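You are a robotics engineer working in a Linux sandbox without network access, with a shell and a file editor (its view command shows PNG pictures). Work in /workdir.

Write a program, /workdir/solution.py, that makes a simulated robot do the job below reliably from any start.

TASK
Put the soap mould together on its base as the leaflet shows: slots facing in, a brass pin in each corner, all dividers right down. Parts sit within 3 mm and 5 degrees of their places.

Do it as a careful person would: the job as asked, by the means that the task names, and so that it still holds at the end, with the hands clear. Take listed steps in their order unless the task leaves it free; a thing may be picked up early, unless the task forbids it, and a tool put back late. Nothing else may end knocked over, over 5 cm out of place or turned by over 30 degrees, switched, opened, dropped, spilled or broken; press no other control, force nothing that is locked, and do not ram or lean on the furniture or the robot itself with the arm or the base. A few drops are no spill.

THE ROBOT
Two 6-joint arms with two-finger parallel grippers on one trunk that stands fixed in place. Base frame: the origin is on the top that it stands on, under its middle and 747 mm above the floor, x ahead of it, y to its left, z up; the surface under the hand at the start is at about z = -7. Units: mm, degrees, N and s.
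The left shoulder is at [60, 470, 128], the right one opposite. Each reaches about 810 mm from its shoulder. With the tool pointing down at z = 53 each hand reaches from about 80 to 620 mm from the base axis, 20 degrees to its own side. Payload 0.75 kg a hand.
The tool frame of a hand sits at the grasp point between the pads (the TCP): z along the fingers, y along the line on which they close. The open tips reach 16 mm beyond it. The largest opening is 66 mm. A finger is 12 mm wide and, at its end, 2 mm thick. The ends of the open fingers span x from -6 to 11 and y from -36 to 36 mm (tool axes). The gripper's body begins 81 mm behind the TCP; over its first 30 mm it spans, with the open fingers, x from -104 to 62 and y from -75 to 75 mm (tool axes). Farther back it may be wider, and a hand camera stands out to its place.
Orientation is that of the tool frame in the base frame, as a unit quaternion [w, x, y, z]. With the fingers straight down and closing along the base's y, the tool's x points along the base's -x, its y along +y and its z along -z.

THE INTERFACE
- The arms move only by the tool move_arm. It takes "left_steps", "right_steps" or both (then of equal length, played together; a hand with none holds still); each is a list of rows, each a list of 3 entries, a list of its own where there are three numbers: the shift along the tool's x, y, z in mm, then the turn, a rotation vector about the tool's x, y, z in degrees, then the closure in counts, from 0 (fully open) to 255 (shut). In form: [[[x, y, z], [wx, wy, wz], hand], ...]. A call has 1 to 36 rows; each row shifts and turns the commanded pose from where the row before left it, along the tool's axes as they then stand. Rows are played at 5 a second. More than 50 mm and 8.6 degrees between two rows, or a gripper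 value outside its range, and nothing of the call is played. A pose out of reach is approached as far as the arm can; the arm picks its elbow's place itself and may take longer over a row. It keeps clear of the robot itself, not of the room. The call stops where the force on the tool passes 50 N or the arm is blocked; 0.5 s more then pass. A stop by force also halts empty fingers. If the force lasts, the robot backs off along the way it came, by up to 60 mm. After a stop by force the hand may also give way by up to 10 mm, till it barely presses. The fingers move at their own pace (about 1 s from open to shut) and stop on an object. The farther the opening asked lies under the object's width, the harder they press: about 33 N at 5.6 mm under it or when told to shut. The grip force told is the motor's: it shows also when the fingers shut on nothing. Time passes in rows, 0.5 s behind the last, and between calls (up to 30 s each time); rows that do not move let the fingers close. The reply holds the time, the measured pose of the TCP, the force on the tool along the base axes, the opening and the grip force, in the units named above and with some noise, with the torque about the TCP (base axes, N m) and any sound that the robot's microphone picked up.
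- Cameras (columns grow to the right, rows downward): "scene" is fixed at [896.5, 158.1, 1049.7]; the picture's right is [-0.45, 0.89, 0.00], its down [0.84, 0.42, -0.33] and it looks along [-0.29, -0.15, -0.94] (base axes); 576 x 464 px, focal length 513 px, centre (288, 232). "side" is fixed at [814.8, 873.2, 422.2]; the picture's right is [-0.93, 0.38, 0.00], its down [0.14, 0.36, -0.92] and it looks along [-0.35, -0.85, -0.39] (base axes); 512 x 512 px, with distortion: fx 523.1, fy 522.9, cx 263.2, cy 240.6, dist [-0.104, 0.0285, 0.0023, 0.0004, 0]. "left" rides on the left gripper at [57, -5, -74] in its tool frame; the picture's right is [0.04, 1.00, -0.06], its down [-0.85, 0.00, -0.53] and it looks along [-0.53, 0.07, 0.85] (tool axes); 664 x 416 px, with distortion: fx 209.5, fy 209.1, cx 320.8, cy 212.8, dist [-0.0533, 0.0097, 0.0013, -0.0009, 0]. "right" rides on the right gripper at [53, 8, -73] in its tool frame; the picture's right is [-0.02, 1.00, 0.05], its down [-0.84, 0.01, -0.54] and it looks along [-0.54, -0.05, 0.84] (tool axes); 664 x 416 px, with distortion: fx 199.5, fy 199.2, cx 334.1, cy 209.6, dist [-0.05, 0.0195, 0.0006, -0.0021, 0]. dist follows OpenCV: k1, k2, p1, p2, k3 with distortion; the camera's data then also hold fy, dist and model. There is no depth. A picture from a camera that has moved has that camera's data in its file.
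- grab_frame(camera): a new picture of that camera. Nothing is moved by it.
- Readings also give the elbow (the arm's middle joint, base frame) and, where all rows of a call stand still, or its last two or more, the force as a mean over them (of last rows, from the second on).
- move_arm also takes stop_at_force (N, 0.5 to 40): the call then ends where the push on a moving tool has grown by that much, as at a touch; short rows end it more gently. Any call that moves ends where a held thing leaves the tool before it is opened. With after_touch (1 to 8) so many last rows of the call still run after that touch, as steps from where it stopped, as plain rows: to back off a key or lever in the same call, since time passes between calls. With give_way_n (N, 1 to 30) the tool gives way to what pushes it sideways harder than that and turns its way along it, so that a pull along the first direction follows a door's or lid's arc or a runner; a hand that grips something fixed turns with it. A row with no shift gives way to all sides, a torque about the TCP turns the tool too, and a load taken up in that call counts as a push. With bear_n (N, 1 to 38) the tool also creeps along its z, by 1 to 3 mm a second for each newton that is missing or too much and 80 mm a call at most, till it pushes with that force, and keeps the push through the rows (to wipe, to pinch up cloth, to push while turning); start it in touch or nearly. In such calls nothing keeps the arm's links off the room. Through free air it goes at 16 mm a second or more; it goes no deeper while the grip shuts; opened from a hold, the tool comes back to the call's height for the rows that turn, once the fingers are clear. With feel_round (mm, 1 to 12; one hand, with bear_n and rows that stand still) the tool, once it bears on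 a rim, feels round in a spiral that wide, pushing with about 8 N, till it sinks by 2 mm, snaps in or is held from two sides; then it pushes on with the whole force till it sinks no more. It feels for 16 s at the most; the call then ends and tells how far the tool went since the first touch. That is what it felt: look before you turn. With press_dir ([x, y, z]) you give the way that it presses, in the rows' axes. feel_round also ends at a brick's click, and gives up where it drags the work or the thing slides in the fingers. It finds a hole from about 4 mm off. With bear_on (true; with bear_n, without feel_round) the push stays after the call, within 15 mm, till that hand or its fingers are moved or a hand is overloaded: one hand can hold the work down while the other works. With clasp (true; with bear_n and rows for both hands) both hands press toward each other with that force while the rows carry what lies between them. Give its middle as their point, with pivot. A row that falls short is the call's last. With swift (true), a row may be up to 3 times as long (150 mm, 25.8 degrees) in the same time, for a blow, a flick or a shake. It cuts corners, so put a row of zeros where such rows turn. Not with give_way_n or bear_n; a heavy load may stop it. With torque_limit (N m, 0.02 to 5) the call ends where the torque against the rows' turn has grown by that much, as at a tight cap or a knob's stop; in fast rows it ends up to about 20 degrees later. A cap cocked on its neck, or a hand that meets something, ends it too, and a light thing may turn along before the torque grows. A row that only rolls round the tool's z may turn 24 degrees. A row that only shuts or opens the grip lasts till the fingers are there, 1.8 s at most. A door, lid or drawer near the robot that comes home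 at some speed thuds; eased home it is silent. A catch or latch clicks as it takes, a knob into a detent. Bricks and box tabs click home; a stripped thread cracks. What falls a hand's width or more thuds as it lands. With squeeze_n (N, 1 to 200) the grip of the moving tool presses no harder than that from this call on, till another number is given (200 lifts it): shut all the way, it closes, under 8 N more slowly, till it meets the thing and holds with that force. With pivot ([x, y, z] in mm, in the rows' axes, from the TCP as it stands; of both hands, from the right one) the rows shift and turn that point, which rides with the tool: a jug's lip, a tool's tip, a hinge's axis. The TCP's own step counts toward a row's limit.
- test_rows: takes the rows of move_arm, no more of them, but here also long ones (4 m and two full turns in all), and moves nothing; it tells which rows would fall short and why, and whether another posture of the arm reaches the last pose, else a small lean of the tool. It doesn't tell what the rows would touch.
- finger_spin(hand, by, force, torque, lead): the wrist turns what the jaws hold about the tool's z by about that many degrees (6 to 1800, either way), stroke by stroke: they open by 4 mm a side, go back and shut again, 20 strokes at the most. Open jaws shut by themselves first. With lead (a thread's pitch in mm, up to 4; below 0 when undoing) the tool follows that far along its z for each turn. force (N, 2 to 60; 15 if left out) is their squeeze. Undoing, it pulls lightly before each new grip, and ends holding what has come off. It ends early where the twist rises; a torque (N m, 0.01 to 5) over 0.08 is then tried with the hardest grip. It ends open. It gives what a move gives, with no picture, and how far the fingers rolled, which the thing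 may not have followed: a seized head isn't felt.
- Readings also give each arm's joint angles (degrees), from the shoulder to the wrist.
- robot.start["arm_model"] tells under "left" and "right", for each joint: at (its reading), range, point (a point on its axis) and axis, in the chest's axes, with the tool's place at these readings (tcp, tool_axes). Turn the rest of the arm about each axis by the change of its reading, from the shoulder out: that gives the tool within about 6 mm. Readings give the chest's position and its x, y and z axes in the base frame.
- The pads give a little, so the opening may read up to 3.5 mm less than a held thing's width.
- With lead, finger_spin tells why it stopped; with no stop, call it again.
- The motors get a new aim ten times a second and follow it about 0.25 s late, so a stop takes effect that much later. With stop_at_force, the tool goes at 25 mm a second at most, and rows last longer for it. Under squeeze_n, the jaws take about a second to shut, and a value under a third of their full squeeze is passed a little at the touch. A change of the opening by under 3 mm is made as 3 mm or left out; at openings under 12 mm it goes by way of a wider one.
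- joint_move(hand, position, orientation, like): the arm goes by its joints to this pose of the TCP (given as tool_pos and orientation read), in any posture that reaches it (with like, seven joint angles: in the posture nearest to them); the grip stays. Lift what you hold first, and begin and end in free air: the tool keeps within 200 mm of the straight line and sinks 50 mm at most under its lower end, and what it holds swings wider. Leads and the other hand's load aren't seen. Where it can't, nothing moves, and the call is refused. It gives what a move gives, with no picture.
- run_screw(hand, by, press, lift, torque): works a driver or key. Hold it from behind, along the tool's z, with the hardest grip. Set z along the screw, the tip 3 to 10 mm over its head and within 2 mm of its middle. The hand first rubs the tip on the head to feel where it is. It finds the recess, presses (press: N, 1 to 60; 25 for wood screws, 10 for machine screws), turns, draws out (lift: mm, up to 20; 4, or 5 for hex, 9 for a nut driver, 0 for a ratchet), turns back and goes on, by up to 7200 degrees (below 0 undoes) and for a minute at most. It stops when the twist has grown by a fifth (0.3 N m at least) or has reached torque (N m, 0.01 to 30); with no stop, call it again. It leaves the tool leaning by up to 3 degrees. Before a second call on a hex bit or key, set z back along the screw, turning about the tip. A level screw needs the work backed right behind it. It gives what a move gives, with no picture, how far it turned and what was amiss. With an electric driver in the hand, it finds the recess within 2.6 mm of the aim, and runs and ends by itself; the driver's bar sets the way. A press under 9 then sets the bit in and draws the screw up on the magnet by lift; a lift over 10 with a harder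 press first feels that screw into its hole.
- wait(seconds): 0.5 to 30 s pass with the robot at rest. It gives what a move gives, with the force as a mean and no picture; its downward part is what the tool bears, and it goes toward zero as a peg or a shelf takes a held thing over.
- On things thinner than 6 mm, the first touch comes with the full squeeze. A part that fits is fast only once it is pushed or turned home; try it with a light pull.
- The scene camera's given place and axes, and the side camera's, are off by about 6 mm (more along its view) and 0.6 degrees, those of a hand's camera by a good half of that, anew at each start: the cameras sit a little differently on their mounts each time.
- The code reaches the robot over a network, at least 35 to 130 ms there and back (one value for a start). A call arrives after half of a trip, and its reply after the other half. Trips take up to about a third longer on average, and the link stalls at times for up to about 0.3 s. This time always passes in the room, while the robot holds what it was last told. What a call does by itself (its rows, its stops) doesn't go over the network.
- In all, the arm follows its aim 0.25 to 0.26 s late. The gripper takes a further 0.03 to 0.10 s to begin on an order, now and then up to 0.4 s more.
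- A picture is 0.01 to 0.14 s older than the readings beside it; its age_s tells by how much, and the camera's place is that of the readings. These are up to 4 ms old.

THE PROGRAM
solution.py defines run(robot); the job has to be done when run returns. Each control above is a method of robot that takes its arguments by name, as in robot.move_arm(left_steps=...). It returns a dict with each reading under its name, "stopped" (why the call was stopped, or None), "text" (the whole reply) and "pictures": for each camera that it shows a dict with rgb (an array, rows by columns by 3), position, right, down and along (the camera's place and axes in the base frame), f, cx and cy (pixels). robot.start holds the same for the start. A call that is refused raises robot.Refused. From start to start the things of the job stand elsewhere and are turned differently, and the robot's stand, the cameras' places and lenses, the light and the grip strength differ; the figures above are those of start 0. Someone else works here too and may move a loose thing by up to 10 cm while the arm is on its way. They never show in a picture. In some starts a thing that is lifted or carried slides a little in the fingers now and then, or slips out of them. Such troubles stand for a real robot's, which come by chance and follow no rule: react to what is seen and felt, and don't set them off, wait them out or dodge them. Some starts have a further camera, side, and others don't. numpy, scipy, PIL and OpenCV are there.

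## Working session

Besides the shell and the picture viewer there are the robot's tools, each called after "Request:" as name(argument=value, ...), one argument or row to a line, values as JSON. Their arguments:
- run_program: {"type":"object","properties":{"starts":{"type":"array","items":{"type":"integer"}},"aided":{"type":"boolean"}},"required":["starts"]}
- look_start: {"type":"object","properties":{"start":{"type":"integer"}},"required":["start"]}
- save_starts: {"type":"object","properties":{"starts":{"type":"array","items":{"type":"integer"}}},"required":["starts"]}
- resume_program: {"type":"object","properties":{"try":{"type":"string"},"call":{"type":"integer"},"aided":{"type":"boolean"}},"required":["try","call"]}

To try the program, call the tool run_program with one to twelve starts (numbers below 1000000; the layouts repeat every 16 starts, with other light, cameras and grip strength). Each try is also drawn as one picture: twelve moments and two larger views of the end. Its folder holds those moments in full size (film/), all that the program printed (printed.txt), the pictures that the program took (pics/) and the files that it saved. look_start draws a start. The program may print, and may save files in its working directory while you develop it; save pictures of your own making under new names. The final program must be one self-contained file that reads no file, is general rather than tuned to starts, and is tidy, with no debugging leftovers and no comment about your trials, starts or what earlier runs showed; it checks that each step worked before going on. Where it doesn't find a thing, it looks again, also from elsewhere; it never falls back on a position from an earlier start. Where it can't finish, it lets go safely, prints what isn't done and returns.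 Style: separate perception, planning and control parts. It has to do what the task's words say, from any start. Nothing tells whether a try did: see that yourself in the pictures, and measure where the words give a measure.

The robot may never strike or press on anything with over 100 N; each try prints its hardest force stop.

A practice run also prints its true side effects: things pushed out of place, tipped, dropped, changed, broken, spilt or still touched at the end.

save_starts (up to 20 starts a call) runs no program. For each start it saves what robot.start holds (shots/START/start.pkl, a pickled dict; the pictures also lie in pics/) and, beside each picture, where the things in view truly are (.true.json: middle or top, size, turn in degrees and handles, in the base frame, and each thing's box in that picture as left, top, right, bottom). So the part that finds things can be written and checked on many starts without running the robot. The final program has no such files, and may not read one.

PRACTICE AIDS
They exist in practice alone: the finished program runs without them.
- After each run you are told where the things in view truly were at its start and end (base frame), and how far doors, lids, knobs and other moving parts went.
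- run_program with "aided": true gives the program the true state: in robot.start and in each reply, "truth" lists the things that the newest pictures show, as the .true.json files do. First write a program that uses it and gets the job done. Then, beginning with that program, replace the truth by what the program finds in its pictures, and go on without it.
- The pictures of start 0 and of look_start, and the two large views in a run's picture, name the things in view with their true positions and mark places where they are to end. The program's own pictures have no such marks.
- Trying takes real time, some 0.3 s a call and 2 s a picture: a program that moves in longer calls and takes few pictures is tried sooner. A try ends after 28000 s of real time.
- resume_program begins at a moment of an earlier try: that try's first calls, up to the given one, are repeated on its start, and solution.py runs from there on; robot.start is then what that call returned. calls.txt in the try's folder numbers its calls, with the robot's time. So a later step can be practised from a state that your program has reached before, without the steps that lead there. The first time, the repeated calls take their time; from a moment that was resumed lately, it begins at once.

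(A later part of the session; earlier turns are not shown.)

```bash
cd /workdir; cat src/h_control.py src/h_control2.py
```

```text
# ======================================================================================================
# Control
# ======================================================================================================


class Arm:
    """One arm, steered joint by joint so that the joints' sag and friction can be made up for."""

    FRICTION = np.array([0.15, 0.51, 0.18, 0.14, 0.17, 0.2])
    ENDS = np.array([(-173, -101, 21, -174, 0, -174), (173, 69, 175, 174, 125, 174)])
    STIFFNESS = np.array([2.0, 2.6, 4.5, 1.0, 2.4, 1.0]) * 1000

    def __init__(self, robot, side):
        self.robot, self.side = robot, side
        self.outward = 1 if side == 'left' else -1
        self.linkage = Linkage(robot.start['chest position'] + SHOULDERS[int(side == 'right')])
        self.root = Node('correction by sight', np.eye(4))
        self.tool = Node('hand', np.eye(4), parent=self.root)
        self.offsets, self.opening = np.zeros(6), FULL_OPENING
        self.load = self.grasp = None
        self.read(robot.start)
        self.given_mount = self.mount = inverse(self.tool.pose) @ camera_pose(robot.start['pictures'][side])
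        self.drift, self.way = np.zeros(6), np.zeros(6)
        self.command = self.aim(self.reading, 0)
        self.long_moves = self.tries = 0

    @property
    def joints(self):
        return self.reading + self.offsets

    def aim(self, reading, way):
        """The command under which the joints, turning this way, come to rest at a reading."""
        frames = self.linkage.frames(reading)
        upper, fore, hand = np.diff([frames[k][:3, 3] @ frames[0][:3, 0] for k in (0, 2, 3, 5)]) / 1000
        lever = np.cross(frames[5][:3, 3] - frames[3][:3, 3], -UP) / 1000
        sag = np.array([0, 3.8 * upper + 2.8 * fore + 0.3 * hand, 1.5 * fore + 0.9 * hand,
                        1.8 * lever @ frames[3][:3, 2], 0.65 * lever @ frames[4][:3, 1], 0])
        return reading + self.drift - sag + way * (self.FRICTION + 0.4 * np.abs(sag))

    def read(self, reply):
        rotation = Rotation.from_quat(np.roll(reply[f'{self.side}_orientation'], -1)).as_matrix()
        pose = frame(rotation, reply[f'{self.side}_tool_pos'])
        told = np.delete(reply[f'{self.side}_joint angles'], 2) * np.where([1, 0, 0, 1, 0, 1], -self.outward, 1)
        rough = self.linkage.tool(told)
        miss = np.r_[pose[:3, 3] - rough[:3, 3], to_twist(pose @ inverse(rough))[3:]]
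        system = np.vstack([self.linkage.jacobian(told), 1.5 * np.eye(6)])
        self.reading = told + np.linalg.lstsq(system, np.r_[miss, np.zeros(6)], rcond=None)[0]
        self.width = reply[f'{self.side}_width']
        self.tool.local, self.tool.shape = self.linkage.tool(self.joints), hand_shape(round(self.width))

    def calibrate(self, offsets, mount):
        self.offsets, self.mount = offsets, mount
        self.tool.local = self.linkage.tool(self.joints)

    def posture(self, poses):
        return self.linkage.joints(inverse(self.root.pose) @ poses)

    def leeway(self, joints):
        """How far the joint that is nearest to its end can still turn."""
        return np.minimum(joints - self.offsets - self.ENDS[0], self.ENDS[1] - joints + self.offsets).min(-1)

    def play(self, commands, **options):
        """Sends joint commands as rows of tool steps."""
        closure = round(255 * (1 - self.opening / FULL_OPENING))
        rows = []
        for start, end in itertools.pairwise([self.command, *commands]):
            for count in itertools.count(2):
                poses = self.linkage.tool(np.linspace(start, end, count))
                steps = to_twist(inverse(poses[:-1]) @ poses[1:])
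                if length(steps[:, :3]).max() < 49 and length(steps[:, 3:]).max() < 8.4:
                    break
            rows += [[step[:3], step[3:], closure] for step in steps.tolist()]
        self.command = commands[-1]
        for first in range(0, len(rows), 36):
            try:
                reply = self.robot.move_arm(**{f'{self.side}_steps': rows[first:first + 36]}, **options)
                self.read(reply)
                stopped = reply['stopped']
            except self.robot.Refused as refusal:
                stopped = refusal
            if stopped:
                self.command, self.long_moves = self.aim(self.reading, 0), 0
                raise Trouble(f'the {self.side} arm stopped: {stopped}')

    def follow(self, path, learning=0.35):
        """Runs along joint angles, one set a row, and learns from where the joints end up."""
        commands, driven, reached = [self.command], np.zeros(6, bool), self.reading
        for target in np.asarray(path) - self.offsets:
            going = np.abs(target - reached) > 0.02
            way = np.where(going, np.sign(target - reached), self.way)
            if len(commands) == 1 and (way != self.way).any():
                commands.append(np.where(way != self.way, self.aim(reached, 0.7 * way), self.command))
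            self.way, driven, reached = way, driven | going, np.where(going, target, reached)
            commands.append(np.where(going, self.aim(target, way), commands[-1]))
        self.play(commands[1:])
        self.drift = self.drift + learning * driven * (self.command - self.aim(self.reading, self.way))

    def surprise(self):
        """How far the command is from the one that the readings call for, and the worst of that in the main joints."""
        excess = self.command + self.drift - self.aim(self.reading, self.way)
        return excess, np.abs(excess[[0, 1, 2, 4]]).max()

    def travel(self, corners):
        """A long move through joint postures. The drift of the command is reckoned out afterwards."""
        path, self.root.pose = [], np.eye(4)
        for start, end in itertools.pairwise([self.joints, *corners]):
            step = to_twist(inverse(self.linkage.tool(start)) @ self.linkage.tool(end))
            rows = max(length(step[:3]) / 32, length(step[3:]) / 6.5, np.abs(end - start).max() / 7.5)
            path += list(np.linspace(start, end, int(rows + 1.95))[1:])
        if path:
            before = path[-2] if len(path) > 1 else self.joints
            self.follow(path[:-1] + [before + share * (path[-1] - before) for share in (0.6, 0.9, 1)], 0)
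        if len(path) > 3:
            if self.surprise()[1] > 0.6:
                self.follow(path[-1] - np.outer([0.6, 0.3, 0.1, 0, 0], self.way), 0)
            excess, worst = self.surprise()
            self.long_moves = 1 if worst > 0.9 else self.long_moves + 1
            self.command = self.command - excess / min(self.long_moves, 8)
            self.drift = 0.4 * self.surprise()[0]

    def slide(self, pose, pace=10.0, free=True):
        """A straight move of so many mm a row, ending gently."""
        step = to_twist(inverse(self.tool.pose) @ pose)
        rows = int(max(length(step[:3]), 3 * length(step[3:])) / pace) + 1
        shares = np.r_[np.arange(1, rows), rows - 0.25, rows] / rows
        path = self.posture(between(self.tool.pose, pose, shares))
        if np.abs(np.diff([self.joints, *path], axis=0)).max() > 25 or self.leeway(path[-1]) < 0:
            raise Trouble(f'the {self.side} arm cannot go straight there')
        self.follow(path, 0.35 * free)

    def rise(self, height):
        """Goes straight up, as far as the arm's reach allows."""
        poses = shift(z=np.arange(height, 0, -5)) @ self.tool.pose
        path = self.posture(poses)
        fine = (np.abs(path - self.joints).max(1) < 50) & (self.leeway(path) > 0.1)
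        if fine.any():
            self.slide(poses[fine][0], 8, False)

    def haul(self, poses):
        """Pulls something heavy along a path, making up for the lag that it causes."""
        drift, path = self.drift, self.posture(poses)
        self.follow(np.vstack([np.linspace(a, b, 4)[1:] for a, b in itertools.pairwise([self.joints, *path])]), 0.7)
        if 3 < self.miss(poses[-1]) < 30:
            self.follow(path[[-1, -1]], 0)
        self.drift = drift
        self.relax()

    def miss(self, pose):
        step = to_twist(inverse(self.tool.pose) @ pose)
        return max(length(step[:3]), 2 * length(step[3:]))

    def settle(self, pose, tolerance=0.9):
        """Goes to a pose in free air and corrects until it is there."""
        for _ in range(4):
            if self.miss(pose) < tolerance:
                break
            self.slide(pose)

    def press(self, forces):
        """Bears on what the tool touches with one force after the other, a row each. The last one stays."""
        torques = np.degrees(np.asarray(forces, float) @ self.linkage.jacobian(self.joints)[:3])
        self.play([self.aim(self.reading, np.clip(8 * twist, -1, 1)) + twist for twist in torques / self.STIFFNESS])

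    def relax(self):
        self.way = np.zeros(6)
        self.play([self.aim(self.reading, 0)])

    def grip(self, opening, squeeze=200):
        rows = 2 + int(abs(opening - self.width) / 13)
        self.opening = opening
        self.play([self.command] * rows, squeeze_n=squeeze)

    def holds(self, width):
        return max(width - 3.5, 0.3 * width) < self.width < width + 3

    def take(self, part, grasp):
        """Shuts the fingers on a part, which centres it between the pads."""
        self.grip(0)
        if not self.holds(grasp.widths):
            self.grip(opening_for(max(grasp.widths, self.width), 8))
            raise Trouble(f'the {part.kind} is not between the fingers')
        part.ride_on(self.tool)
        part.local = from_twist(to_twist(part.local @ grasp.poses) * (1, 0, 1, 0, 1, 0)) @ inverse(grasp.poses)
        self.load, self.grasp, self.tries = part, grasp, 0

    def check_load(self):
        if not self.holds(self.grasp.widths):
            raise Trouble(f'the {self.load.kind} has slipped out')

    def let_go(self, slack=8):
        if self.load is not None and self.load.parent is self.tool:
            self.load.ride_on(None)
        self.load = self.grasp = None
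        self.grip(opening_for(self.width + 1, slack))

# Half the length of what has to fit between two guides, and how far the part is slid to and fro to get it in.
CLOSE_FIT = {SHORT_WALL: (65.6, 2.1, 1.3), LONG_DIVIDER: (116.2, 0.5, 0.5), CROSS_DIVIDER: (69.4, 0.8, 0.8)}
# Heights over the seat, and how far outward a wall keeps there to pass the liner and the other walls.
OUTWARD = {LONG_WALL: ((1, 3), (0.5, 1.6)), SHORT_WALL: ((1, 3, 10, 17), (0.5, 1.6, 1.6, 4))}
FEELING = np.array([(0, 0), (0, 0), (0, 1.4), (0, -1.4), (0, 0), (1.4, 0), (-1.4, 0), (1.6, 1.6),
                    (0, 0), (-1.6, -1.6), (-1.6, 1.6), (1.6, -1.6)])
ROCKING = np.array([(0, 0), (0, -1), (1, 0), (0, 1), (-1, 0), (0, -1), (0, 1), (0, 0)])


def rocking_push(force, axes):
    """Forces that bear down while they sway to all sides, and end in a light push."""
    forces = np.c_[ROCKING * (1.5 + force / 5), [-force] * (len(ROCKING) - 1) + [-3]]
    return np.repeat(forces, 2, 0) @ axes[:3, :3].T


class Insertion:
    """Takes one held part into its seat: lined up by sight, and lowered by feel."""

    def __init__(self, arm, seat, watch):
        self.arm, self.seat, self.watch = arm, seat, watch
        self.part, self.height = arm.load, ENTRY[seat.kind] * seat.world.scale
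        self.bias, self.lead = np.zeros(2), np.zeros(2)
        self.held = self.square = self.part.local
        self.arrival = self.tool(shift(0, -8 * (seat.kind == SHORT_WALL), self.height + 14))

    @property
    def level(self):
        return self.seat.relative(self.part)[2, 3]

    def goal(self, offset):
        """The part's pose at an offset from its seat. Near the mouth it goes by the guides."""
        middle = self.seat.mating_pose() if offset[2, 3] > self.height - 15 else self.seat.pose
        outward = np.interp(offset[2, 3], *OUTWARD[self.seat.kind]) if self.seat.kind in WALLS else 0
        return middle @ shift(y=-outward) @ offset

    def tool(self, offset):
        return self.goal(offset) @ inverse(self.part.local)

    def stray(self, offset):
        """Where the two ends of the part's foot are, seen from where they should be."""
        feet = self.seat.ends * (1, 0, 0)
        return apply(inverse(self.goal(offset)) @ self.part.pose, feet) - feet

    def is_at(self, offset, tolerance):
        return length(self.stray(offset) * (1, 1, 0.35)).max() < tolerance

    def steady(self):
        """Takes back half of a pin's seeming lean toward a pad. It shows badly, so that errors in it would add up."""
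        pad = inverse(self.square) @ move(PAD)
        change = to_twist(move(-PAD) @ self.part.local @ pad)
        self.part.local = move(PAD) @ from_twist(change * (1, 0.5, 1, 0.5, 1, 0.5)) @ inverse(pad)

    def look(self, arrived=False):
        self.arm.check_load()
        if arrived:
            self.square = self.part.local
        elif self.seat.kind == PIN:
            self.steady()
        self.watch(in_seat(self.part) if self.level < self.height / 3 else in_grip(self.arm, 1.3), arrived)

    def line_up(self, offset):
        self.bias = np.zeros(2)
        for _ in range(4):
            if angle_between(self.held[:3, 2], self.part.local[:3, 2]) > 12:
                raise Trouble(f'the {self.part.kind} has turned in the fingers')
            for _ in range(4):
                if not self.is_at(offset, 0.8):
                    self.arm.slide(self.tool(offset), 6)
            self.look()
            if self.is_at(offset, 1.2):
                return
        if not self.is_at(offset, 4):
            raise Trouble(f'the {self.part.kind} cannot be lined up')

    def step(self, offset, pace=2.5):
        """A short move that may end in touch, aimed off by how the last ones strayed."""
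        self.arm.slide(self.tool(shift(*self.bias) @ offset), pace, False)
        self.bias = 0.7 * self.bias - 0.55 * self.stray(offset).mean(0)[:2].clip(-2, 2)

    def lower(self, aside, bottom, patience):
        """Goes down in short steps; tells whether the part kept up to within so many mm."""
        for level in np.linspace(self.level, bottom, max(0, int((self.level - bottom) / 6)) + 2)[1:]:
            self.step(shift(*aside, level), 4)
            if self.level > level + patience:
                return False
        return True

    def enter(self, aside, end):
        """One try at getting the part into its seat, a close fit with one end first; tells whether it is in."""
        x, y = aside + self.lead
        if self.seat.kind in CLOSE_FIT:
            half, back, forth = CLOSE_FIT[self.seat.kind]
            tilt = turn('y', end * np.degrees(3.2 / half))
            back, x = x / 2 - back * end, x / 2 + forth * end
            self.line_up(shift(back, y, self.height + 7) @ tilt)
            self.step(shift(back, y, self.height) @ tilt)
            for _ in range(2):
                if not self.is_at(shift(x, y, self.height) @ tilt, 1.0):
                    self.step(shift(x, y, self.height) @ tilt)
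        else:
            self.line_up(shift(x, y, self.height + 4))
        self.step(shift(x, y, self.height - 4))
        self.lead = (self.lead - 0.6 * self.stray(shift(*aside, self.level)).mean(0)[:2]).clip(-2, 2)
        depth = max(self.height - 13, -2)
        if not self.lower(aside / 2, depth, 5) and depth > 0:
            return False
        self.look()
        beside, above, _ = self.seat.misfit(self.part)
        return beside < 7 and above < max(depth + 6.5, 12)

    def astray(self):
        """How far the worse end of a divider is to one side of its slot, and which end that is."""
        ends = self.stray(shift(z=self.level))[:, 1] * (self.seat.kind in DIVIDERS)
        return max(zip(ends, (-1, 1)), key=lambda end: abs(end[0]))

    def ease(self, count):
        """Draws a caught part up a little. A divider is also swept across, for an end beside its slot to find it."""
        offset = shift(z=self.level + 7 + count)
        if self.seat.kind in DIVIDERS:
            aside, end = self.astray()
            sweep = (2 + count) * (-np.sign(aside) if count % 2 or abs(aside) > 2 else (-1) ** (count // 2))
            offset = offset @ shift(y=sweep) @ turn('z', 25 * sweep * end / SLABS[self.seat.kind][0])
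        self.arm.slide(self.tool(offset), 3, False)
        self.bias = np.zeros(2)
        self.step(shift(z=self.level))
        self.look()

    def work_down(self):
        """Lowers an entered part, easing it wherever it catches; tells whether it got near the bottom.

        A divider that catches may be wedging the walls apart, so at first it is rather entered anew.
        """
        near, divider = 9 if self.seat.kind in WALLS else 6, self.seat.kind in DIVIDERS
        for count, aside in enumerate(FEELING[:1 if divider and self.seat.tries < 3 else 7] * (not divider)):
            if count:
                self.ease(count)
            if self.level > max(self.height - 3, near):
                return False
            if self.lower(aside, -3, 4.5 + count) or (self.level < near and abs(self.astray()[0]) < 2 + count / 4):
                return True
        return False

    def scrape(self):
        """Slides a wall that stands on the rim or on the liner across into its groove."""
        for force in (3, 4, 5):
            above, inward = self.seat.misfit(self.part).above, self.seat.relative(self.part)[1, 3]
            if above > 2.2:
                push = self.seat.pose[:3, :3] @ (0, force if above - inward > ENTRY[LONG_WALL] else -force, -2)
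                self.arm.press(np.outer([0.5, 0.8, 1, 1, 1, 0.4], push))
                self.look()

    def press_home(self):
        """Presses harder and harder; tells whether the part went down."""
        for force in (4, 9, 16):
            self.arm.press(rocking_push(force, self.seat.pose))
            self.look()
            if self.seat.misfit(self.part).above < 1 + force / 16:
                return True
            if self.seat.kind in WALLS:
                self.scrape()
        return self.seat.misfit(self.part).above < (2.5 if self.seat.kind in WALLS else 7)

    def run(self):
        self.look(True)
        for end in (1, -1, 1, -1):
            aside = FEELING[self.seat.tries % len(FEELING)]
            self.seat.tries += 1
            self.arm.tries += 1
            if self.enter(aside, end) and self.work_down() and self.press_home():
                return
            self.arm.rise(max(self.height + 8 - self.level, 3))
            self.look()
        raise Trouble(f'the {self.part.kind} does not go in')
```

```bash
cd /workdir; cat src/i_skills.py src/j_job.py
```

```text
class Hands:
    """What the two arms can do together."""

    def __init__(self, world, arms, eyes):
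        self.world, self.arms, self.eyes = world, arms, eyes

    def other(self, arm):
        return self.arms[1 - self.arms.index(arm)]

    def terrain(self):
        return surroundings(self.world, *[arm.load for arm in self.arms])

    def route(self, arm, goal, terrain=None):
        other = self.other(arm)
        return route(arm, goal, terrain or self.terrain(), loaded_balls(other, other.joints))

    def go(self, arm, goal, terrain=None):
        arm.travel(self.route(arm, goal, terrain)[0])
        if arm.load is not None:
            arm.check_load()

    def park(self, arm, terrain=None):
        goal = arm.linkage.tool(raised(arm, arm.linkage.joints(parked(arm)), self.world.table + 110))
        if arm.miss(goal) > 40:
            self.go(arm, goal, terrain)

    def neighbours(self, part):
        near = [body for body in self.world.of_kind(*SLABS) if length(body.centre - part.centre) < 150]
        return [body for body in self.world.stands + near if body is not part]

    def pick(self, arm, part, grasp):
        def look(spread, arrived=False):
            seen = self.eyes.watch([arm], self.neighbours(part), at_rest(part, spread), arrived=arrived)
            part.confirm(seen.subject, 0.3 if arrived else 0.2)

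        def over(height):
            tool = part.pose @ grasp.poses
            return move(height * unit(UP - tool[2, 1] * tool[:3, 1])) @ tool

        self.park(self.other(arm))
        arm.opening = opening_for(grasp.widths, 30)
        self.go(arm, shift(z=35) @ over(0))
        look(2.5, True)
        part.failed_picks.append(over(0))
        arm.opening = opening_for(grasp.widths, slack_for(part.kind, grasp.widths))
        arm.settle(over(18 if part.kind == PIN else 26))
        look(1)
        arm.settle(over(15 if part.kind == PIN else 24))
        tips = hand_points(round(arm.opening))[0]
        grounded = surroundings(self.world).headroom(apply(over(0), tips[tips[:, 2] > PAD[2]]), 0) < 2
        arm.slide(over(-(1.2 if part.kind == PIN else 3) * grounded), 6, False)
        if arm.miss(over(0)) > 1.5 and not grounded:
            arm.slide(over(0), 6, False)
        if arm.miss(over(0)) > 6:
            raise Trouble(f'something is in the way of the {part.kind}')
        arm.take(part, grasp)
        arm.rise(60)
        arm.check_load()
        part.failed_picks.pop()
        self.check_grip(arm)

    def check_grip(self, arm):
        """Looks at a part that has just been taken. A hand sees it edge on, so a big turn is in doubt."""
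        part, before = arm.load, arm.load.local
        self.eyes.watch([arm], [part], in_grip(arm))
        part.in_doubt = length(to_twist(inverse(before) @ part.local)[3:]) > 8

    def show(self, arm, tool):
        """Lets the other hand see from the side how a part lies in the fingers."""
        part = arm.load
        self.park(self.other(arm))
        self.go(arm, tool)
        onlookers = self.post_watcher(arm, [part.pose], [part.shape.low, part.shape.high])
        self.eyes.watch(onlookers, self.world.mould, in_grip(arm, 1.5), arrived=True)

    def hand_over(self, giver, taker, meeting, grasp):
        part = giver.load

        def look(arrived=False):
            giver.check_load()
            part.confirm(self.eyes.watch([giver, taker], [part], in_grip(giver, 1.5), arrived=arrived).subject, 0.15)

        self.park(taker)
        self.go(giver, meeting @ inverse(part.local))
        taker.opening = opening_for(grasp.widths, 22)
        self.go(taker, part.pose @ backed_off(grasp.poses))
        look(True)
        taker.settle(part.pose @ backed_off(grasp.poses, 28), 1.5)
        look()
        taker.settle(part.pose @ grasp.poses, 1.2)
        giver.check_load()
        held = inverse(part.local)
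        taker.take(part, grasp)
        part.given_up.append((giver, held))
        giver.let_go(18)
        giver.slide(giver.tool.pose @ inverse(held) @ backed_off(held), 12)
        self.park(giver)
        self.check_grip(taker)

    def post_watcher(self, worker, poses, points, bearing=0):
        """Brings the free hand to where it sees the work; gives the hands that can look."""
        watcher, terrain = self.other(worker), self.terrain()
        watcher.opening = FULL_OPENING
        for tool in lookouts(watcher, worker, poses, np.array(points), terrain, bearing)[:12]:
            corners, room = self.route(watcher, tool, terrain)
            if room > 20:
                watcher.travel(corners)
                return [worker, watcher]
        return [worker]

    def watch_mould(self, arms, seat, subject, arrived=False):
        mould = [body for body in self.world.mould if body is not subject.node]
        others = [in_place(guide) for guide in seat.guides] + [on_table(self.world.base, 0.6, 0.2)]
        seen = self.eyes.watch(arms, mould, subject, others, arrived)
        self.world.base.confirm(seen.anchors, 0.4 if arrived else 0.3)
        subject.node.confirm(seen.subject, 0.15)
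        if seat.kind == SHORT_WALL or (seat.kind == PIN and arrived):
            for guide in seat.guides:
                guide.occupant.confirm(standing(seen.outlines, guide.occupant), 0.31)

    def insert(self, arm, seat):
        """Takes a held part right down into its seat while the other hand watches, and lets go."""
        part, onlookers = arm.load, []
        insertion = Insertion(arm, seat, partial(self.watch_mould, onlookers, seat))
        post = partial(self.post_watcher, arm, seat.pose @ shift(z=np.array([1, 0, 1]) * ENTRY[seat.kind] + (0, 0, 35)),
                       seat.ends * (1, 1, 0))
        self.park(self.other(arm))
        self.go(arm, insertion.arrival)
        if seat.kind == PIN and arm.tries:
            self.watch_mould(post(90), seat, in_grip(arm, WRENCHED), True)
        onlookers += post()
        insertion.run()
        arm.let_go()
        arm.rise(40)
        self.watch_mould(onlookers, seat, in_seat(part))
        if seat.occupant is part:
            part.ride_on(self.world.base)
        self.park(self.other(arm))

    def push_down(self, arm, seat, touch):
        """Presses a seated part home with the shut fingers."""
        part = seat.occupant
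        self.park(self.other(arm))
        arm.opening = 0
        self.go(arm, shift(z=25) @ part.pose @ touch)
        self.watch_mould([arm], seat, in_seat(part), True)
        arm.settle(shift(z=7) @ part.pose @ touch)
        arm.slide(shift(z=-3 - seat.misfit(part).above) @ part.pose @ touch, 2.5, False)
        arm.press(np.outer([4, 8, 12, 15, 15, 15, 8, 2], -UP))
        part.pose = shift(z=min(0, (arm.tool.pose - part.pose @ touch)[2, 3])) @ part.pose
        arm.rise(40)

    def nudge(self, arm, part, touch, pull):
        """Bears on a lying part with the shut fingers and slides it along."""
        self.park(self.other(arm))
        arm.opening = 0
        self.go(arm, shift(z=25) @ touch)
        arm.settle(shift(z=6) @ touch, 2)
        part.moves += 1
        arm.haul(move(np.linspace(0 * pull, pull, 2 + int(length(pull) / 18)) - 6 * UP) @ touch)
        part.pose = move((arm.tool.pose - touch)[:3, 3] * (1, 1, 0)) @ part.pose
        arm.rise(50)
        part.confirm(self.eyes.watch([arm], self.world.stands, on_table(part, 6, 6, 2)).subject, 0.5)

    def put_down(self, arm, pose):
        part = arm.load
        self.go(arm, shift(z=30) @ pose @ inverse(part.local))
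        self.eyes.watch([arm], self.world.stands, in_grip(arm), arrived=True)
        arm.settle(shift(z=6) @ pose @ inverse(part.local))
        arm.slide(shift(z=-2) @ pose @ inverse(part.local), 2, False)
        arm.relax()
        arm.let_go(14)
        part.pose = shift(z=pose[2, 3] - part.pose[2, 3]) @ part.pose
        arm.rise(45)
        part.confirm(self.eyes.watch([arm], self.world.stands, on_table(part, 1.5, 1, 0.5)).subject, 0.35)

    def drag(self, arm, stand, grasp, width, poses):
        """Pinches the base or a board and draws it over the table, with all that rests on it."""
        steps = inverse(stand.pose) @ poses
        riders = self.world.on_board if stand.kind == PIN_BOARD else []

        def look(shift_spread, turn_spread):
            seen = self.eyes.watch([arm], self.world.stands, on_table(stand, shift_spread, turn_spread))
            for part, place in zip(riders, places):
                part.pose = stand.pose @ place
            stand.confirm(seen.subject, 0.27)

        places = [inverse(stand.pose) @ part.pose for part in riders]
        self.park(self.other(arm))
        arm.opening = width + 12
        self.go(arm, shift(z=30) @ stand.pose @ grasp)
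        look(3, 1)
        arm.settle(shift(z=11) @ stand.pose @ grasp)
        arm.slide(shift(z=-2) @ stand.pose @ grasp, 4, False)
        arm.grip(0)
        if arm.holds(width):
            held = inverse(stand.pose) @ arm.tool.pose
            stand.moves += 1
            arm.haul(stand.pose @ steps @ held)
            stand.pose = stand.pose @ steps[-1]
            stand.pose = move((arm.tool.pose - stand.pose @ held)[:3, 3] * (1, 1, 0)) @ stand.pose
        arm.let_go(10)
        arm.rise(70)
        look(7, 4)

# ======================================================================================================
# The job
# ======================================================================================================

MOST_SETBACKS = 9


class Job:
    def __init__(self, robot):
        self.world = World()
        self.arms = [Arm(robot, side) for side in ('left', 'right')]
        self.eyes = Eyes(robot, self.world, self.arms)
        self.hands = Hands(self.world, self.arms, self.eyes)
        self.transfers = {}
        self.focus = np.zeros(3)
        self.base_home, self.ready, self.inspected = None, False, False

    def unknown_terrain(self):
        """The obstacles while a part may stand anywhere."""
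        loads = [arm.load for arm in self.arms]
        return Terrain(self.world.table + 75, [body for body in self.world.bodies if body not in loads])

    def overviews(self):
        """Pictures of the whole table, one after the other: from the fixed camera, then from the raised hands."""
        yield self.eyes.scene()
        yield self.eyes.scene()
        for arm in self.arms:
            home = arm.joints
            high = raised(arm, home, self.world.table + 320)
            arm.travel([high])
            views = []
            for tool in overlooks(arm):
                arm.travel([arm.linkage.joints(tool)])
                views.append(self.eyes.of(arm))
            arm.travel([high, home])
            yield from views

    def calibration_views(self):
        views, terrain, boards = [], self.unknown_terrain(), self.world.of_kind(WALL_BOARD, PIN_BOARD)
        for arm in self.arms:
            board = min(boards, key=lambda board: length(board.centre - arm.linkage.shoulder))
            for target, count in ((board, 4), (self.world.base, 5)):
                for tool in calibration_poses(arm, target.centre, terrain, count):
                    arm.opening = (FULL_OPENING, FULL_OPENING, 20)[len(views) % 3]
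                    self.hands.go(arm, tool, terrain)
                    views.append(self.eyes.of(arm))
            self.hands.park(arm, terrain)
        return views

    def survey(self):
        """Finds the things on the table, and calibrates the arms and the cameras by them."""
        for arm in self.arms:
            arm.travel([arm.linkage.joints(parked(arm))])
        for _ in range(3):
            self.eyes.forget()
            if not any(map(self.eyes.find_stands, self.overviews())):
                continue
            before = self.eyes.clarity(self.eyes.scene())
            views, scene = self.calibration_views(), self.eyes.scene()
            unmoved = np.allclose(self.eyes.clarity(scene), before, rtol=0.2, atol=0.02)
            if unmoved and Calibration(self.world, self.arms, [scene], views).run():
                self.eyes.find_leaflet(scene)
                self.eyes.find_missing([scene] + views)
                self.transfers = {kind: Transfers(kind, self.world, self.arms) for kind in SEATS}
                self.base_home, self.focus = self.world.base.pose, self.world.pin_stock
                return
        raise Trouble('the base, the boards and the leaflet cannot be made out')

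    def look_around(self, target, count=3):
        arm = min(self.arms, key=lambda arm: (arm.load is not None, length(arm.linkage.shoulder - target)))
        terrain, views = self.unknown_terrain(), []
        self.hands.park(self.hands.other(arm), terrain)
        arm.opening = FULL_OPENING
        for tool in search_poses(arm, target, terrain, count):
            self.hands.go(arm, tool, terrain)
            views.append(self.eyes.of(arm))
            self.eyes.register(views[-1])
        return views

    def withdraw(self):
        for arm in sorted(self.arms, key=lambda arm: -length(arm.tool.pose[:3, 3] - self.focus)):
            self.hands.park(arm, self.unknown_terrain())

    def take_stock(self):
        """Looks at where the work was, and then at other places for as long as a part is missing."""
        world = self.world
        self.withdraw()
        views = [self.eyes.scene()]
        if world.base in self.eyes.follow_stands(views[0]):
            self.base_home, self.ready = world.base.pose, False
        self.eyes.find_leaflet(views[0])
        for target in (self.focus, world.pin_stock, *(body.centre for body in world.stands)):
            views += self.look_around(np.r_[target[:2], world.table + 20])
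            self.eyes.review(views)
            if not any(map(world.missing, SEATS)):
                return
        world.letdowns.clear()

    def inspect(self, seats):
        """Measures how the parts in these seats sit."""
        parts = [seat.occupant for seat in seats]
        views = self.look_around(np.mean([part.centre for part in parts], 0), 4)
        for part in parts:
            self.eyes.inspect(views, part, in_seat(part))

    def make_ready(self):
        """Draws the base to where its seats are in reach, unless a pin has to be taken out of the way first."""
        world = self.world
        mover = BaseMover(world, self.arms, self.transfers.values(), self.base_home)
        plan = early_pick(world, self.transfers[PIN], world.base.pose if mover.good_enough() else mover.target)
        if plan:
            self.pick(plan)
            return
        self.focus = world.base.centre
        for _ in range(5):
            drag = None if mover.good_enough() else mover.next_drag()
            if drag is None:
                break
            self.hands.drag(*drag)
        self.ready = True

    def fetch(self, kind):
        if not self.world.loose(kind):
            raise Trouble(f'no {kind} is seen')
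        plan = next_pick(self.world, self.transfers, kind)
        if np.isfinite(plan.cost) or not self.bring_into_reach(plan.part):
            self.pick(plan)

    def bring_into_reach(self, part):
        """Slides a part that no hand can grip, or the board that it is at; tells whether there was a way to."""
        world, self.focus = self.world, part.centre
        if fallen(part) and part.moves < 4 and (nudge := nudge_plan(part, world, self.transfers[part.kind])):
            self.hands.nudge(*nudge)
        elif length(part.centre - world.pin_board.centre) < 260 and (drag := board_drag(world, self.arms)):
            self.hands.drag(*drag)
        else:
            return False
        return True

    def pick(self, plan):
        self.focus = plan.part.centre
        if not np.isfinite(plan.cost):
            self.world.forget(plan.part)
            raise Trouble(f'no {plan.part.kind} can be reached')
        plan.part.pose = plan.part.pose @ plan.turn
        self.hands.pick(plan.arm, plan.part, plan.grasp)

    def put_away(self, arm):
        spot = free_spot(arm, self.world, self.transfers[arm.load.kind])
        if spot is None:
            raise Trouble(f'there is no room for the {arm.load.kind}')
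        self.focus = spot[:3, 3]
        arm.load.moves += 1
        self.hands.put_down(arm, spot)

    def make_sure(self, arm):
        part = arm.load
        if (tool := self.transfers[part.kind].showing_place(arm)) is not None:
            self.hands.show(arm, tool)
        part.in_doubt = False

    def deliver(self, arm):
        """Takes the part in a hand one step further: into a seat, or to the other hand."""
        part = arm.load
        step = self.transfers[part.kind].next_move(arm, self.world.free_seats(part.kind))
        if isinstance(step, Seating):
            part.pose, self.focus = part.pose @ inverse(step.turn), step.seat.pose[:3, 3]
            self.hands.insert(arm, step.seat)
        elif isinstance(step, Handover):
            self.hands.hand_over(*step)
        else:
            self.put_away(arm)
            if part.moves > 2:
                raise Trouble(f'the {part.kind} cannot be brought to its place')

    def repair(self, seat):
        """Has a closer look at a part that seems not to sit right, and presses it home if need be."""
        seat.repairs += 1
        self.inspect([seat])
        push = seat.faulty and pushing_place(seat, self.arms)
        if push:
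            self.hands.push_down(*push)
            self.inspect([seat])

    def recover(self):
        for arm in self.arms:
            if arm.load is not None:
                self.focus, arm.load.in_doubt = arm.load.centre, True
                if not arm.holds(arm.grasp.widths):
                    self.world.bodies.remove(arm.load)
                    arm.let_go()
            elif not arm.opening:
                arm.let_go()
            arm.rise(40)
        self.take_stock()

    def advance(self):
        """Does the next thing that the mould needs; tells whether there was one."""
        kind = next(filter(self.world.free_seats, SEATS), None)
        holder = next((arm for arm in self.arms if arm.load), None)
        faulty = next((seat for seat in self.world.seats if seat.faulty and seat.repairs < 2), None)
        in_the_way = [part for part in self.world.mould if part.kind == SHORT_WALL and kind == LONG_WALL]
        if holder and holder.load.in_doubt:
            self.make_sure(holder)
        elif holder and holder.load.kind == kind:
            self.deliver(holder)
        elif holder:
            self.put_away(holder)
        elif in_the_way:
            self.pick(self.transfers[SHORT_WALL].best_pick(in_the_way, []))
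        elif faulty:
            self.repair(faulty)
        elif kind and not self.ready:
            self.make_ready()
        elif kind:
            self.fetch(kind)
        elif not self.inspected:
            self.inspected = True
            self.inspect(self.world.seats)
        else:
            return False
        return True

    def assemble(self):
        """Goes on until the mould is complete, or until one part has given too much trouble."""
        unsure, setbacks = any(map(self.world.missing, SEATS)), Counter()
        for _ in range(150):
            try:
                if unsure:
                    self.recover()
                elif not self.advance():
                    return
                unsure = False
            except Trouble:
                unsure = True
                setbacks[len(self.world.mould)] += 1
                if max(setbacks.values()) > MOST_SETBACKS:
                    raise

    def wind_up(self):
        """Lays down what is still held and takes the hands clear."""
        for arm, _ in itertools.product(self.arms, range(2)):
            with suppress(Trouble):
                if arm.load is not None:
                    self.put_away(arm)
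        with suppress(Trouble):
            self.withdraw()

    def undone(self):
        if not self.transfers:
            return ['the whole mould']
        return [f'a {seat.kind} ' + ('may not sit right' if seat.occupant else 'is not in its place')
                for seat in self.world.seats if seat.faulty or not seat.occupant]


def run(robot):
    job = Job(robot)
    try:
        job.survey()
        job.assemble()
    except Trouble as trouble:
        print(f'Giving up: {trouble}.')
    job.wind_up()
    print('Not done: ' + '; '.join(job.undone()) if job.undone() else 'The mould is assembled.')
```

```bash
cd /workdir; cat src/e_finding.py
```

```text
# ======================================================================================================
# Perception: finding things of unknown place
# ======================================================================================================

WORKSPACE = np.array([(60.0, -760.0), (860.0, 760.0)])
TONE_SPREAD = {WOOD: (0.35, 0.25, 0.35), WHITE: (0.35, 0.22, 0.22), BLUE: (0.55, 0.35, 0.3)}


@dataclass
class Posture:
    """How a kind of thing may rest: its poses over a level spot, and the plain face that then shows."""

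    kind: str
    poses: np.ndarray
    face: np.ndarray
    material: int

    def probes(self):
        """Points just inside the face's edges, points just outside, and the edge that each is on."""
        inside, outside = [], []
        for a, b, c in zip(self.face, np.roll(self.face, -1, 0), np.roll(self.face, -2, 0)):
            count = int(np.clip(length(b - a) / 14, 2, 12))
            points = a + np.outer(np.arange(count) + 0.5, b - a) / count
            points = points[np.abs(points[:, 0]) > (26 if self.kind == CROSS_DIVIDER else -1)]
            inside.append(points + unit(c - b) * min(4, length(c - b) / 2))
            outside.append(points - unit(c - b) * 4)
        return np.vstack(inside + outside), np.repeat(np.arange(4), [len(points) for points in inside])


def postures(kind, scale):
    """The usual posture of a kind first, then the one it falls into."""
    def rectangle(x, y, z):
        return np.array([(-x, -y, z), (x, -y, z), (x, y, z), (-x, y, z)]) * scale

    both_ways = turn('z', [0, 180])
    if kind in THICKNESS:
        x, y, z, material = {BASE: (112.5, 65.5, LINER_TOP, WHITE), WALL_BOARD: (135, 115, 0, BLUE),
                             PIN_BOARD: (125, 95, 0, BLUE)}[kind]
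        poses = shift(z=THICKNESS[kind] * scale) @ both_ways[:1 + (kind == PIN_BOARD)]
        return [Posture(kind, poses, rectangle(x, y, z + THICKNESS[kind]), material)]
    x, y, z = SLABS[kind]
    material = WOOD if kind in WALLS else WHITE
    flat = shift(z=y * scale) @ both_ways @ turn('x', 90) @ shift(z=-z / 2 * scale)
    return [Posture(kind, both_ways[:1], rectangle(x, y, z), material),
            Posture(kind, flat, rectangle(x, z / 2, 2 * y), material)]


class Scan:
    """A picture together with what the known bodies hide and explain in it."""

    def __init__(self, view, bodies):
        self.view = view
        grid = np.mgrid[1:view.size[1]:3, 1:view.size[0]:3][::-1].transpose(1, 2, 0)
        depth, _, material, _ = cast(bodies, view.eye, view.rays(grid.reshape(-1, 2)))
        self.depth, material = (cv2.resize(np.float32(a).reshape(grid.shape[:2]), view.size.tolist(),
                                           interpolation=cv2.INTER_NEAREST) for a in (depth.clip(0, 9e3), material))
        table, wood, pin = (cv2.dilate(np.uint8(material == m), np.ones((7, 7))) > 0 for m in (TABLE, WOOD, BRASS))
        table_tone = palette_in(view, bodies)[TABLE, 0, 2]
        background = np.select([wood, table], [table_tone - 0.25, table_tone], max(table_tone, -0.25))
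        self.yellow = np.float32((background - view.tone[..., 2]) * ~pin)

    def at(self, image, points):
        """An image's values at these points, and what this picture's word counts for there."""
        pixels, distance = self.view.project(points), length(points - self.view.eye)
        shown = self.view.sees(pixels) & (lookup(self.depth, pixels) > distance - 6)
        return lookup(image, pixels), shown * np.minimum(1, 1.3 * self.view.focal[0] / distance) ** 2


def looks_like(tones, material):
    return np.exp(-((((tones - tone(PALETTE[material, 0])) / TONE_SPREAD[material]) ** 2).sum(-1) / 4) ** 2)


def face_merit(scans, posture, spots):
    """For each spot, how much the pictures look like the face's colour within an edge all round."""
    probes, edge = posture.probes()
    points = apply(spots, probes)
    total, seen = np.zeros((2, len(spots), len(edge)))
    for scan in scans:
        (inside, outside), (weight, _) = (np.split(a, 2, 1) for a in scan.at(scan.view.tone, points))
        step = length(inside - outside) if posture.material != WHITE else (inside - outside)[..., 0]
        total += weight * looks_like(inside, posture.material) * np.clip(step / 0.25, 0, 1) ** 2
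        seen += weight
    merit = total / np.maximum(seen, 0.15)
    weakest = np.minimum(merit[:, edge == 0].mean(1), merit[:, edge == 2].mean(1))
    overall = total.sum(1) / np.maximum(seen, 0.15).sum(1)
    return (overall + weakest) / 2 if posture.kind in SLABS else overall


def face_edges(scan, posture, level):
    """The straight edges, laid on a level, that have the face's colour on their left."""
    ends = scan.view.on_level(scan.view.segments, level).reshape(-1, 2, 3)
    ends = ends[((ends[..., :2] > WORKSPACE[0]) & (ends[..., :2] < WORKSPACE[1])).all((1, 2))]
    ends = np.vstack([ends, ends[:, ::-1]])
    tones, weight = scan.at(scan.view.tone, ends.mean(1) + 2.5 * np.cross(UP, unit(ends[:, 1] - ends[:, 0])))
    worth = looks_like(tones, posture.material) * np.sqrt(weight) * np.minimum(length(ends[:, 1] - ends[:, 0]), 50)
    return ends[np.argsort(-worth)[:min(100, np.sum(worth > 8))]]


def face_spots(scans, posture, level, count):
    """The likeliest spots for a face, grown from the straight edges in the pictures."""
    rng = np.random.default_rng(0)
    ends = np.vstack([face_edges(scan, posture, level + posture.face[0, 2]) for scan in scans])
    x, y, _ = (ends[:, 1] - ends[:, 0]).T
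    spots = []
    for k in range(1 if posture.kind in SLABS else 2):
        for share in (0, 0.5, 1):
            anchor = posture.face[k] + share * (posture.face[k + 1] - posture.face[k])
            spots.append(move(ends[:, 0] + share * (ends[:, 1] - ends[:, 0]))
                         @ turn('z', np.degrees(np.arctan2(y, x)) - 90 * k) @ move(-anchor))
    spots = np.concatenate(spots)
    if not len(spots):
        return []
    spots = spots[distinct(spots, face_merit(scans, posture, spots), 5 * count + 10, 8)]
    for spread in ((30, 2, 1.5), (12, 3, 1.5), (5, 1.2, 0.8), (2, 0.6, 0.4)):
        x, y, yaw = (rng.normal(size=(50, 3)) * spread * (rng.random((50, 3)) < 0.6) * (np.arange(50) > 0)[:, None]).T
        trials = spots[:, None] @ shift(x, y) @ turn('z', yaw)
        merit = face_merit(scans, posture, trials.reshape(-1, 4, 4)).reshape(len(spots), -1)
        spots = trials[np.arange(len(spots)), merit.argmax(1)]
    return [(merit[k].max(), spots[k]) for k in distinct(spots, merit.max(1), count, 12)]


def distinct(spots, merit, count, gap):
    """The indices of the best spots that do not lie on one another."""
    merit, chosen = merit.copy(), []
    while len(chosen) < count and merit.max() >= 0:
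        chosen.append(merit.argmax())
        relative = inverse(spots[chosen[-1]]) @ spots
        near = (np.abs(relative[:, :2, 3]) < (4 * gap, gap)).all(1)
        merit[near & (np.abs(wrap(heading(relative), 180)) < gap)] = -1
    return chosen


def rough_scale(views, table):
    """The size of the parts, going by the base's white liner."""
    scales, scans = np.arange(0.9, 1.11, 0.025), [Scan(view, []) for view in views]
    merits = [sum(merit for merit, _ in face_spots(scans, postures(BASE, k)[0], table, 1)) for k in scales]
    return scales[np.argmax(merits)]


def leaflet_pose(scan, table):
    """The likeliest pose for the leaflet and its merit, going by the two rows of four drawings on it."""
    rng = np.random.default_rng(0)
    x, y = combinations(np.arange(4) * 100 - 157, (65, 198))
    inked, blank = [(-25, 0), (25, 0), (0, -16), (0, 14)], [(-28, -44), (0, -50), (28, -50), (-22, 50)]
    probes = np.c_[x, y][:, None] + (inked + blank)
    probes = apply(turn('x', LEAFLET_SLOPE), np.c_[probes.reshape(-1, 2), np.zeros(64)])
    ink = cv2.blur(cv2.morphologyEx(scan.view.tone[..., 0], cv2.MORPH_OPEN, np.ones((5, 5))), (5, 5))

    def drawn(poses):
        light, weight = (a.reshape(-1, 8, 2, 4) for a in scan.at(ink, apply(poses, probes)))
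        darker = np.median(light[:, :, 1], (1, 2))[:, None, None, None] - light
        likely = np.stack([np.clip(darker[:, :, 0] / 0.25, 0, 1), np.exp(-(darker[:, :, 1] / 0.15) ** 2)], 2)
        return np.where(weight > 0, likely, 0.55).mean(3).prod(2).mean(1)

    x, y, yaw = combinations(np.arange(100, 500, 10), np.arange(-550, 550, 16), np.arange(30, 150, 6))
    trials = shift(x, y, table) @ turn('z', yaw)
    for spread in (8, 4, 2, 0):
        merit = in_batches(drawn, trials, 2000)
        best = trials[np.argsort(-merit)[:40]]
        x, y, yaw = rng.normal(size=(3, 2000)) * spread
        trials = np.repeat(best, 50, 0) @ shift(x, y) @ turn('z', yaw / 3)
    return merit.max(), best[0]


def pin_poses(scans, world, count):
    """The likeliest poses for pins: a yellow blob in all pictures, with a yellow streak from it."""
    grid = np.stack(np.meshgrid(*(np.arange(a, b, 4.0) for a, b in WORKSPACE.T), [0.0], indexing='ij'), -1)[:, :, 0]
    levels = world.table + world.scale * np.array([9, 21, 33, 45, 57, 69, 78, 87])
    total, seen = np.zeros((2, len(levels)) + grid.shape[:2], np.float32)
    for scan, (k, level) in itertools.product(scans, enumerate(levels)):
        yellow, weight = scan.at(scan.yellow, grid + level * UP)
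        core = cv2.morphologyEx(yellow.clip(0), cv2.MORPH_OPEN, np.ones((3, 3)))
        blob = cv2.blur(cv2.morphologyEx(core, cv2.MORPH_TOPHAT, np.ones((9, 9))), (3, 3))
        total[k] += weight * np.tanh(blob / 0.35) ** 2
        seen[k] += weight
    merit, poses = total / (seen + 0.4), []
    for _ in range(count):
        k, i, j = np.unravel_index(merit.argmax(), merit.shape)
        merit[max(k - 2, 0):k + 3, max(i - 4, 0):i + 5, max(j - 4, 0):j + 5] = 0
        poses.append(pin_near(scans, world, grid[i, j] + levels[k] * UP))
    return poses


def pin_near(scans, world, head):
    """The merit and the pose of the likeliest pin with its head near a point."""
    rng = np.random.default_rng(0)
    heads, axes = np.tile(head, (600, 1)), unit(rng.normal(size=(600, 3)))
    behind = np.array([-4, 0, 4, 14, 22, 30, 38, 46, 56]) * world.scale
    across = np.where(behind < 5, [[-14], [-5], [5], [14]], [[-7], [-0.5], [0.5], [7]]) * world.scale
    for spread in (4.0, 3.0, 3.0, 2.0, 1.0, 0.5):
        line = heads[:, None] - behind[:, None] * axes[:, None]
        total, seen = np.zeros((2,) + line.shape[:2])
        for scan in scans:
            side = unit(np.cross(axes, heads - scan.view.eye))
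            yellow, weight = scan.at(scan.yellow, line[:, None] + across[..., None] * side[:, None, None])
            ridge = yellow[:, 1:3].min(1) - np.maximum(yellow[:, ::3].max(1), -0.4 * (behind > 5))
            total += weight[:, 1:3].min(1) * np.tanh(np.maximum(ridge, 0) / 0.3) ** 2
            seen += weight[:, 1:3].min(1)
        merit = ((total + 0.08) / (seen + 0.3)).mean(1) * (line[:, -1, 2] > world.table - 2)
        best = np.repeat(np.argsort(-merit * (heads[:, 2] > world.table + 5))[:15], 20)
        jitter = rng.normal(size=(2, 300, 3)) * spread * (np.arange(300) > 0)[:, None]
        heads, axes = heads[best] + jitter[0], unit(axes[best] + jitter[1] / 35)
    return merit.max(), move(heads[0]) @ align(UP, axes[0]) @ shift(z=-HEAD_MIDDLE * world.scale)


def exposure(view, points, bodies):
    """The share of these points that a camera has in free sight."""
    depth = cast(bodies, view.eye, unit(points - view.eye))[0]
    return np.mean(view.sees(view.project(points)) & (depth > length(points - view.eye) - 4))


def best_views(views, bodies, body, count):
    """The views that show most of a body."""
    points = apply(body.pose, body.shape.edge_points[0][::12])
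    sizes = [exposure(view, points, bodies) * view.focal[0] / length(body.centre - view.eye) for view in views]
    return [views[k] for k in np.argsort(sizes)[::-1][:count] if sizes[k] > 0.05]


def edge_support(outlines, body):
    """A body's edge points in its own frame, and how well the pictures show each."""
    points = np.vstack([o.points[o.of(body)] for o in outlines] + [np.zeros((0, 3))])
    return apply(inverse(body.pose), points), np.concatenate([o.support()[o.of(body)] for o in outlines] + [[]])


def evidence(outlines, body):
    """How well the pictures bear out a body's edges, from 0 to 1; its weakest stretch counts extra."""
    points, support = edge_support(outlines, body)
    if len(support) < 8:
        return 0.0
    stretches = np.array_split(support[np.argsort(points[:, 2 if body.kind == PIN else 0])], 5)
    return 0.6 * support.mean() + 0.4 * min(stretch.mean() for stretch in stretches)


def standing(outlines, wall):
    """The evidence that a wall's top is still there, which is full where little of it is in sight."""
    points, support = edge_support(outlines, wall)
    return np.r_[support[points[:, 2] > 35], np.ones(15)].mean()


def relocate(draw, freedom, jumps, needed=0.0):
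    """Fits a body anew from each of several starts, and leaves it where the evidence is clearly best."""
    body = freedom.node
    home = best = body.local
    most = max(evidence(draw(), body) + 0.1, needed)
    for jump in jumps:
        freedom.restart(home @ freedom.offset @ from_twist(jump) @ inverse(freedom.offset))
        search(draw(), freedom)
        outlines = draw()
        refine(outlines, [freedom])
        merit = evidence(outlines, body) * min(1, sum(map(len, outlines)) / 40)
        if merit > most:
            best, most = body.local, merit
    freedom.restart(best)


def leaning(body, spread):
    """The freedom of an upright pin, which stands in a hole and can only lean; None for anything else."""
    if body.kind == PIN and angle_between(body.pose[:3, 2], UP) < 10:
        return Freedom(body, (0.5, 0.5, 0.4, spread, spread, 0.01), body.pose)
    return None


def fallen(body):
    return body.kind in SLABS and body.pose[2, 2] < 0.9


def examine(views, bodies, body, freedom=None, doubt=0):
    """Fits a body to the pictures and gives the evidence for it, as if `doubt` more edge points spoke against it."""
    views, bodies = best_views(views, bodies, body, 5), bodies + [body]
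    tilt = 0.1 if body.kind in THICKNESS else 5
    spread = (5, 5, 5, 14, 4, 4) if fallen(body) else (4, 4, 1.5, tilt, tilt if body.kind == PIN else tilt / 5, 2)
    freedom = freedom or leaning(body, 2.5) or Freedom(body, spread)
    for widths in ((5, 4), (3, 2), (1.5, 1.0, 0.8))[not fallen(body):]:
        outlines = [Outline(view, bodies, [body], spacing=2.5) for view in views]
        refine(outlines, [freedom], widths)
    return evidence(outlines, body) / (1 + doubt / max(sum(map(len, outlines)), 1))


def slot_side(views, bodies, wall):
    """How much more the wall's +y side shows dark slots than its other side does."""
    scale = wall.shape.high[2] / WALL_TOP
    x, k = combinations(SLOTS if wall.kind == LONG_WALL else [0], range(5))
    spots = np.c_[x, np.array([(8.3, 16), (8.3, 24), (8.3, 32), (8.3, 38), (6.2, 46.3)])[k]] * scale
    total, seen = np.zeros((2, 2))
    for view, (side, sign) in itertools.product(views, enumerate((1, -1))):
        points = apply(wall.pose, spots * (1, sign, 1) + np.outer((-9, 9, -1.5, 0, 1.5), (1, 0, 0))[:, None])
        pixels, sight = view.project(points), (points - view.eye).reshape(-1, 3)
        free = (cast(bodies, view.eye, unit(sight))[0] > length(sight) - 0.3).reshape(5, -1)
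        weight = (free & view.sees(pixels)).all(0) * np.minimum(length(pixels[1] - pixels[0]) / 18, 1) ** 2
        light = lookup(view.tone, pixels)[..., 0]
        total[side] += weight @ np.tanh((light[:2].min(0) - light[2:].min(0)) / 0.25).clip(0)
        seen[side] += weight.sum()
    return -np.diff((total + 0.3) / (seen + 1))[0]


def plausible(body, world):
    """Whether a body rests on something, and not where another one or the table is known to be."""
    edges = body.shape.edge_points[0][::5]
    points = apply(body.pose, np.vstack([edges * (1, 1, k) for k in (1, 0.8, 0.6, 0.4, 0.2)[:1 + 4 * fallen(body)]]))
    lowest = points[:, 2].min() - world.table
    below = points[(points[:, 2] < points[:, 2].min() + 5) | (body.kind == PIN or fallen(body))] - 7 * UP
    rests = lowest < 9
    points[:, 2] = np.maximum(points[:, 2], world.table + 6.5)
    for other in world.bodies:
        gaps, drops = (other.shape.distance(apply(inverse(other.pose), p)) for p in (points, below))
        same_sort = (other.kind in THICKNESS) == (body.kind in THICKNESS)
        if np.mean(gaps < -4) > (0.5 if body.kind == PIN else 0.1) or (same_sort and np.mean(gaps < 2.5) > 0.3):
            return False
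        rests |= drops.min() < 2.5
    return rests and lowest > -7 and (body.kind in THICKNESS or world.outside(body.centre) < 130)


def find_stand(kind, view, world):
    """Adds the base or a board to the world, where a picture shows its plain face best."""
    posture = postures(kind, world.scale)[0]
    for merit, spot in face_spots([Scan(view, world.bodies)], posture, world.table, 12):
        rivals = [Node(kind, pose, world.shapes[kind]) for pose in spot @ posture.poses if merit > 0.12]
        scores = {body: examine([view], world.bodies, body) for body in rivals if plausible(body, world)}
        if scores and max(scores.values()) > 0.25:
            world.add(kind, max(scores, key=scores.get).pose)
            return


def guesses(kind, scans, world, thorough):
    """Poses in which the pictures seem to show a part of a kind, each with its merit."""
    if kind == PIN:
        holes = [*world.pin_holes] + [seat.pose for seat in world.free_seats(PIN) if seat.tries]
        return [(1, pose) for pose in holes] + pin_poses(scans, world, 14)
    upright, flat = postures(kind, world.scale)
    floors, tops = (0, THICKNESS[PIN_BOARD], THICKNESS[BASE] + LINER_TOP), (25, THICKNESS[BASE] + WALL_TOP)
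    rests = [(upright, level) for level in floors] + [(flat, level) for level in floors + tops if thorough]
    return [(merit, spot @ pose) for posture, level in rests
            for merit, spot in face_spots(scans, posture, world.table + level * world.scale, 12)
            for pose in posture.poses]


def find(kinds, views, world, thorough=True):
    """Adds the missing parts of these kinds to the world, the most evident first.

    Only a thorough search takes in parts that have fallen over or are poorly seen.
    """
    def assess(body):
        score = examine(views, world.bodies, body, doubt=6 if body.kind == PIN else 45)
        if fallen(body):
            flat = postures(body.kind, world.scale)[1]
            spots = body.pose @ inverse(flat.poses[:1] @ turn('z', [0, 180]))
            score *= min(1, 0.6 + 0.8 * face_merit(scans, flat, spots)[spots[:, 2, 2].argmax()])
        return score

    if not any(map(world.missing, kinds)):
        return
    scans = [Scan(view, world.bodies) for view in views]
    rivals = [Node(kind, pose, world.shapes[kind]) for kind in filter(world.missing, kinds)
              for merit, pose in guesses(kind, scans, world, thorough) if merit > 0.12]
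    scores = {body: assess(body) for body in rivals if plausible(body, world)}
    for body in sorted(scores, key=scores.get, reverse=True):
        needed = ((0.33 if body.kind in WALLS else 0.42) if thorough else 0.55) + world.mistrust(body)
        if world.missing(body.kind) and scores[body] > needed - 0.1 and plausible(body, world):
            x, flip = combinations((0, -12, 12, -24, 24)[:5 if body.kind in SLABS else 1],
                                   (0, 180)[:2 if body.kind in WALLS else 1])
            nearby = [Node(body.kind, pose, body.shape) for pose in body.pose @ shift(x) @ turn('z', flip)]
            scores |= {each: assess(each) * plausible(each, world) for each in nearby}
            body = max(nearby, key=scores.get)
            if scores[body] > needed:
                backward = body.kind in WALLS and slot_side(views, world.bodies + [body], body) < 0
                world.add(body.kind, body.pose @ turn('z', 180 * backward))
```

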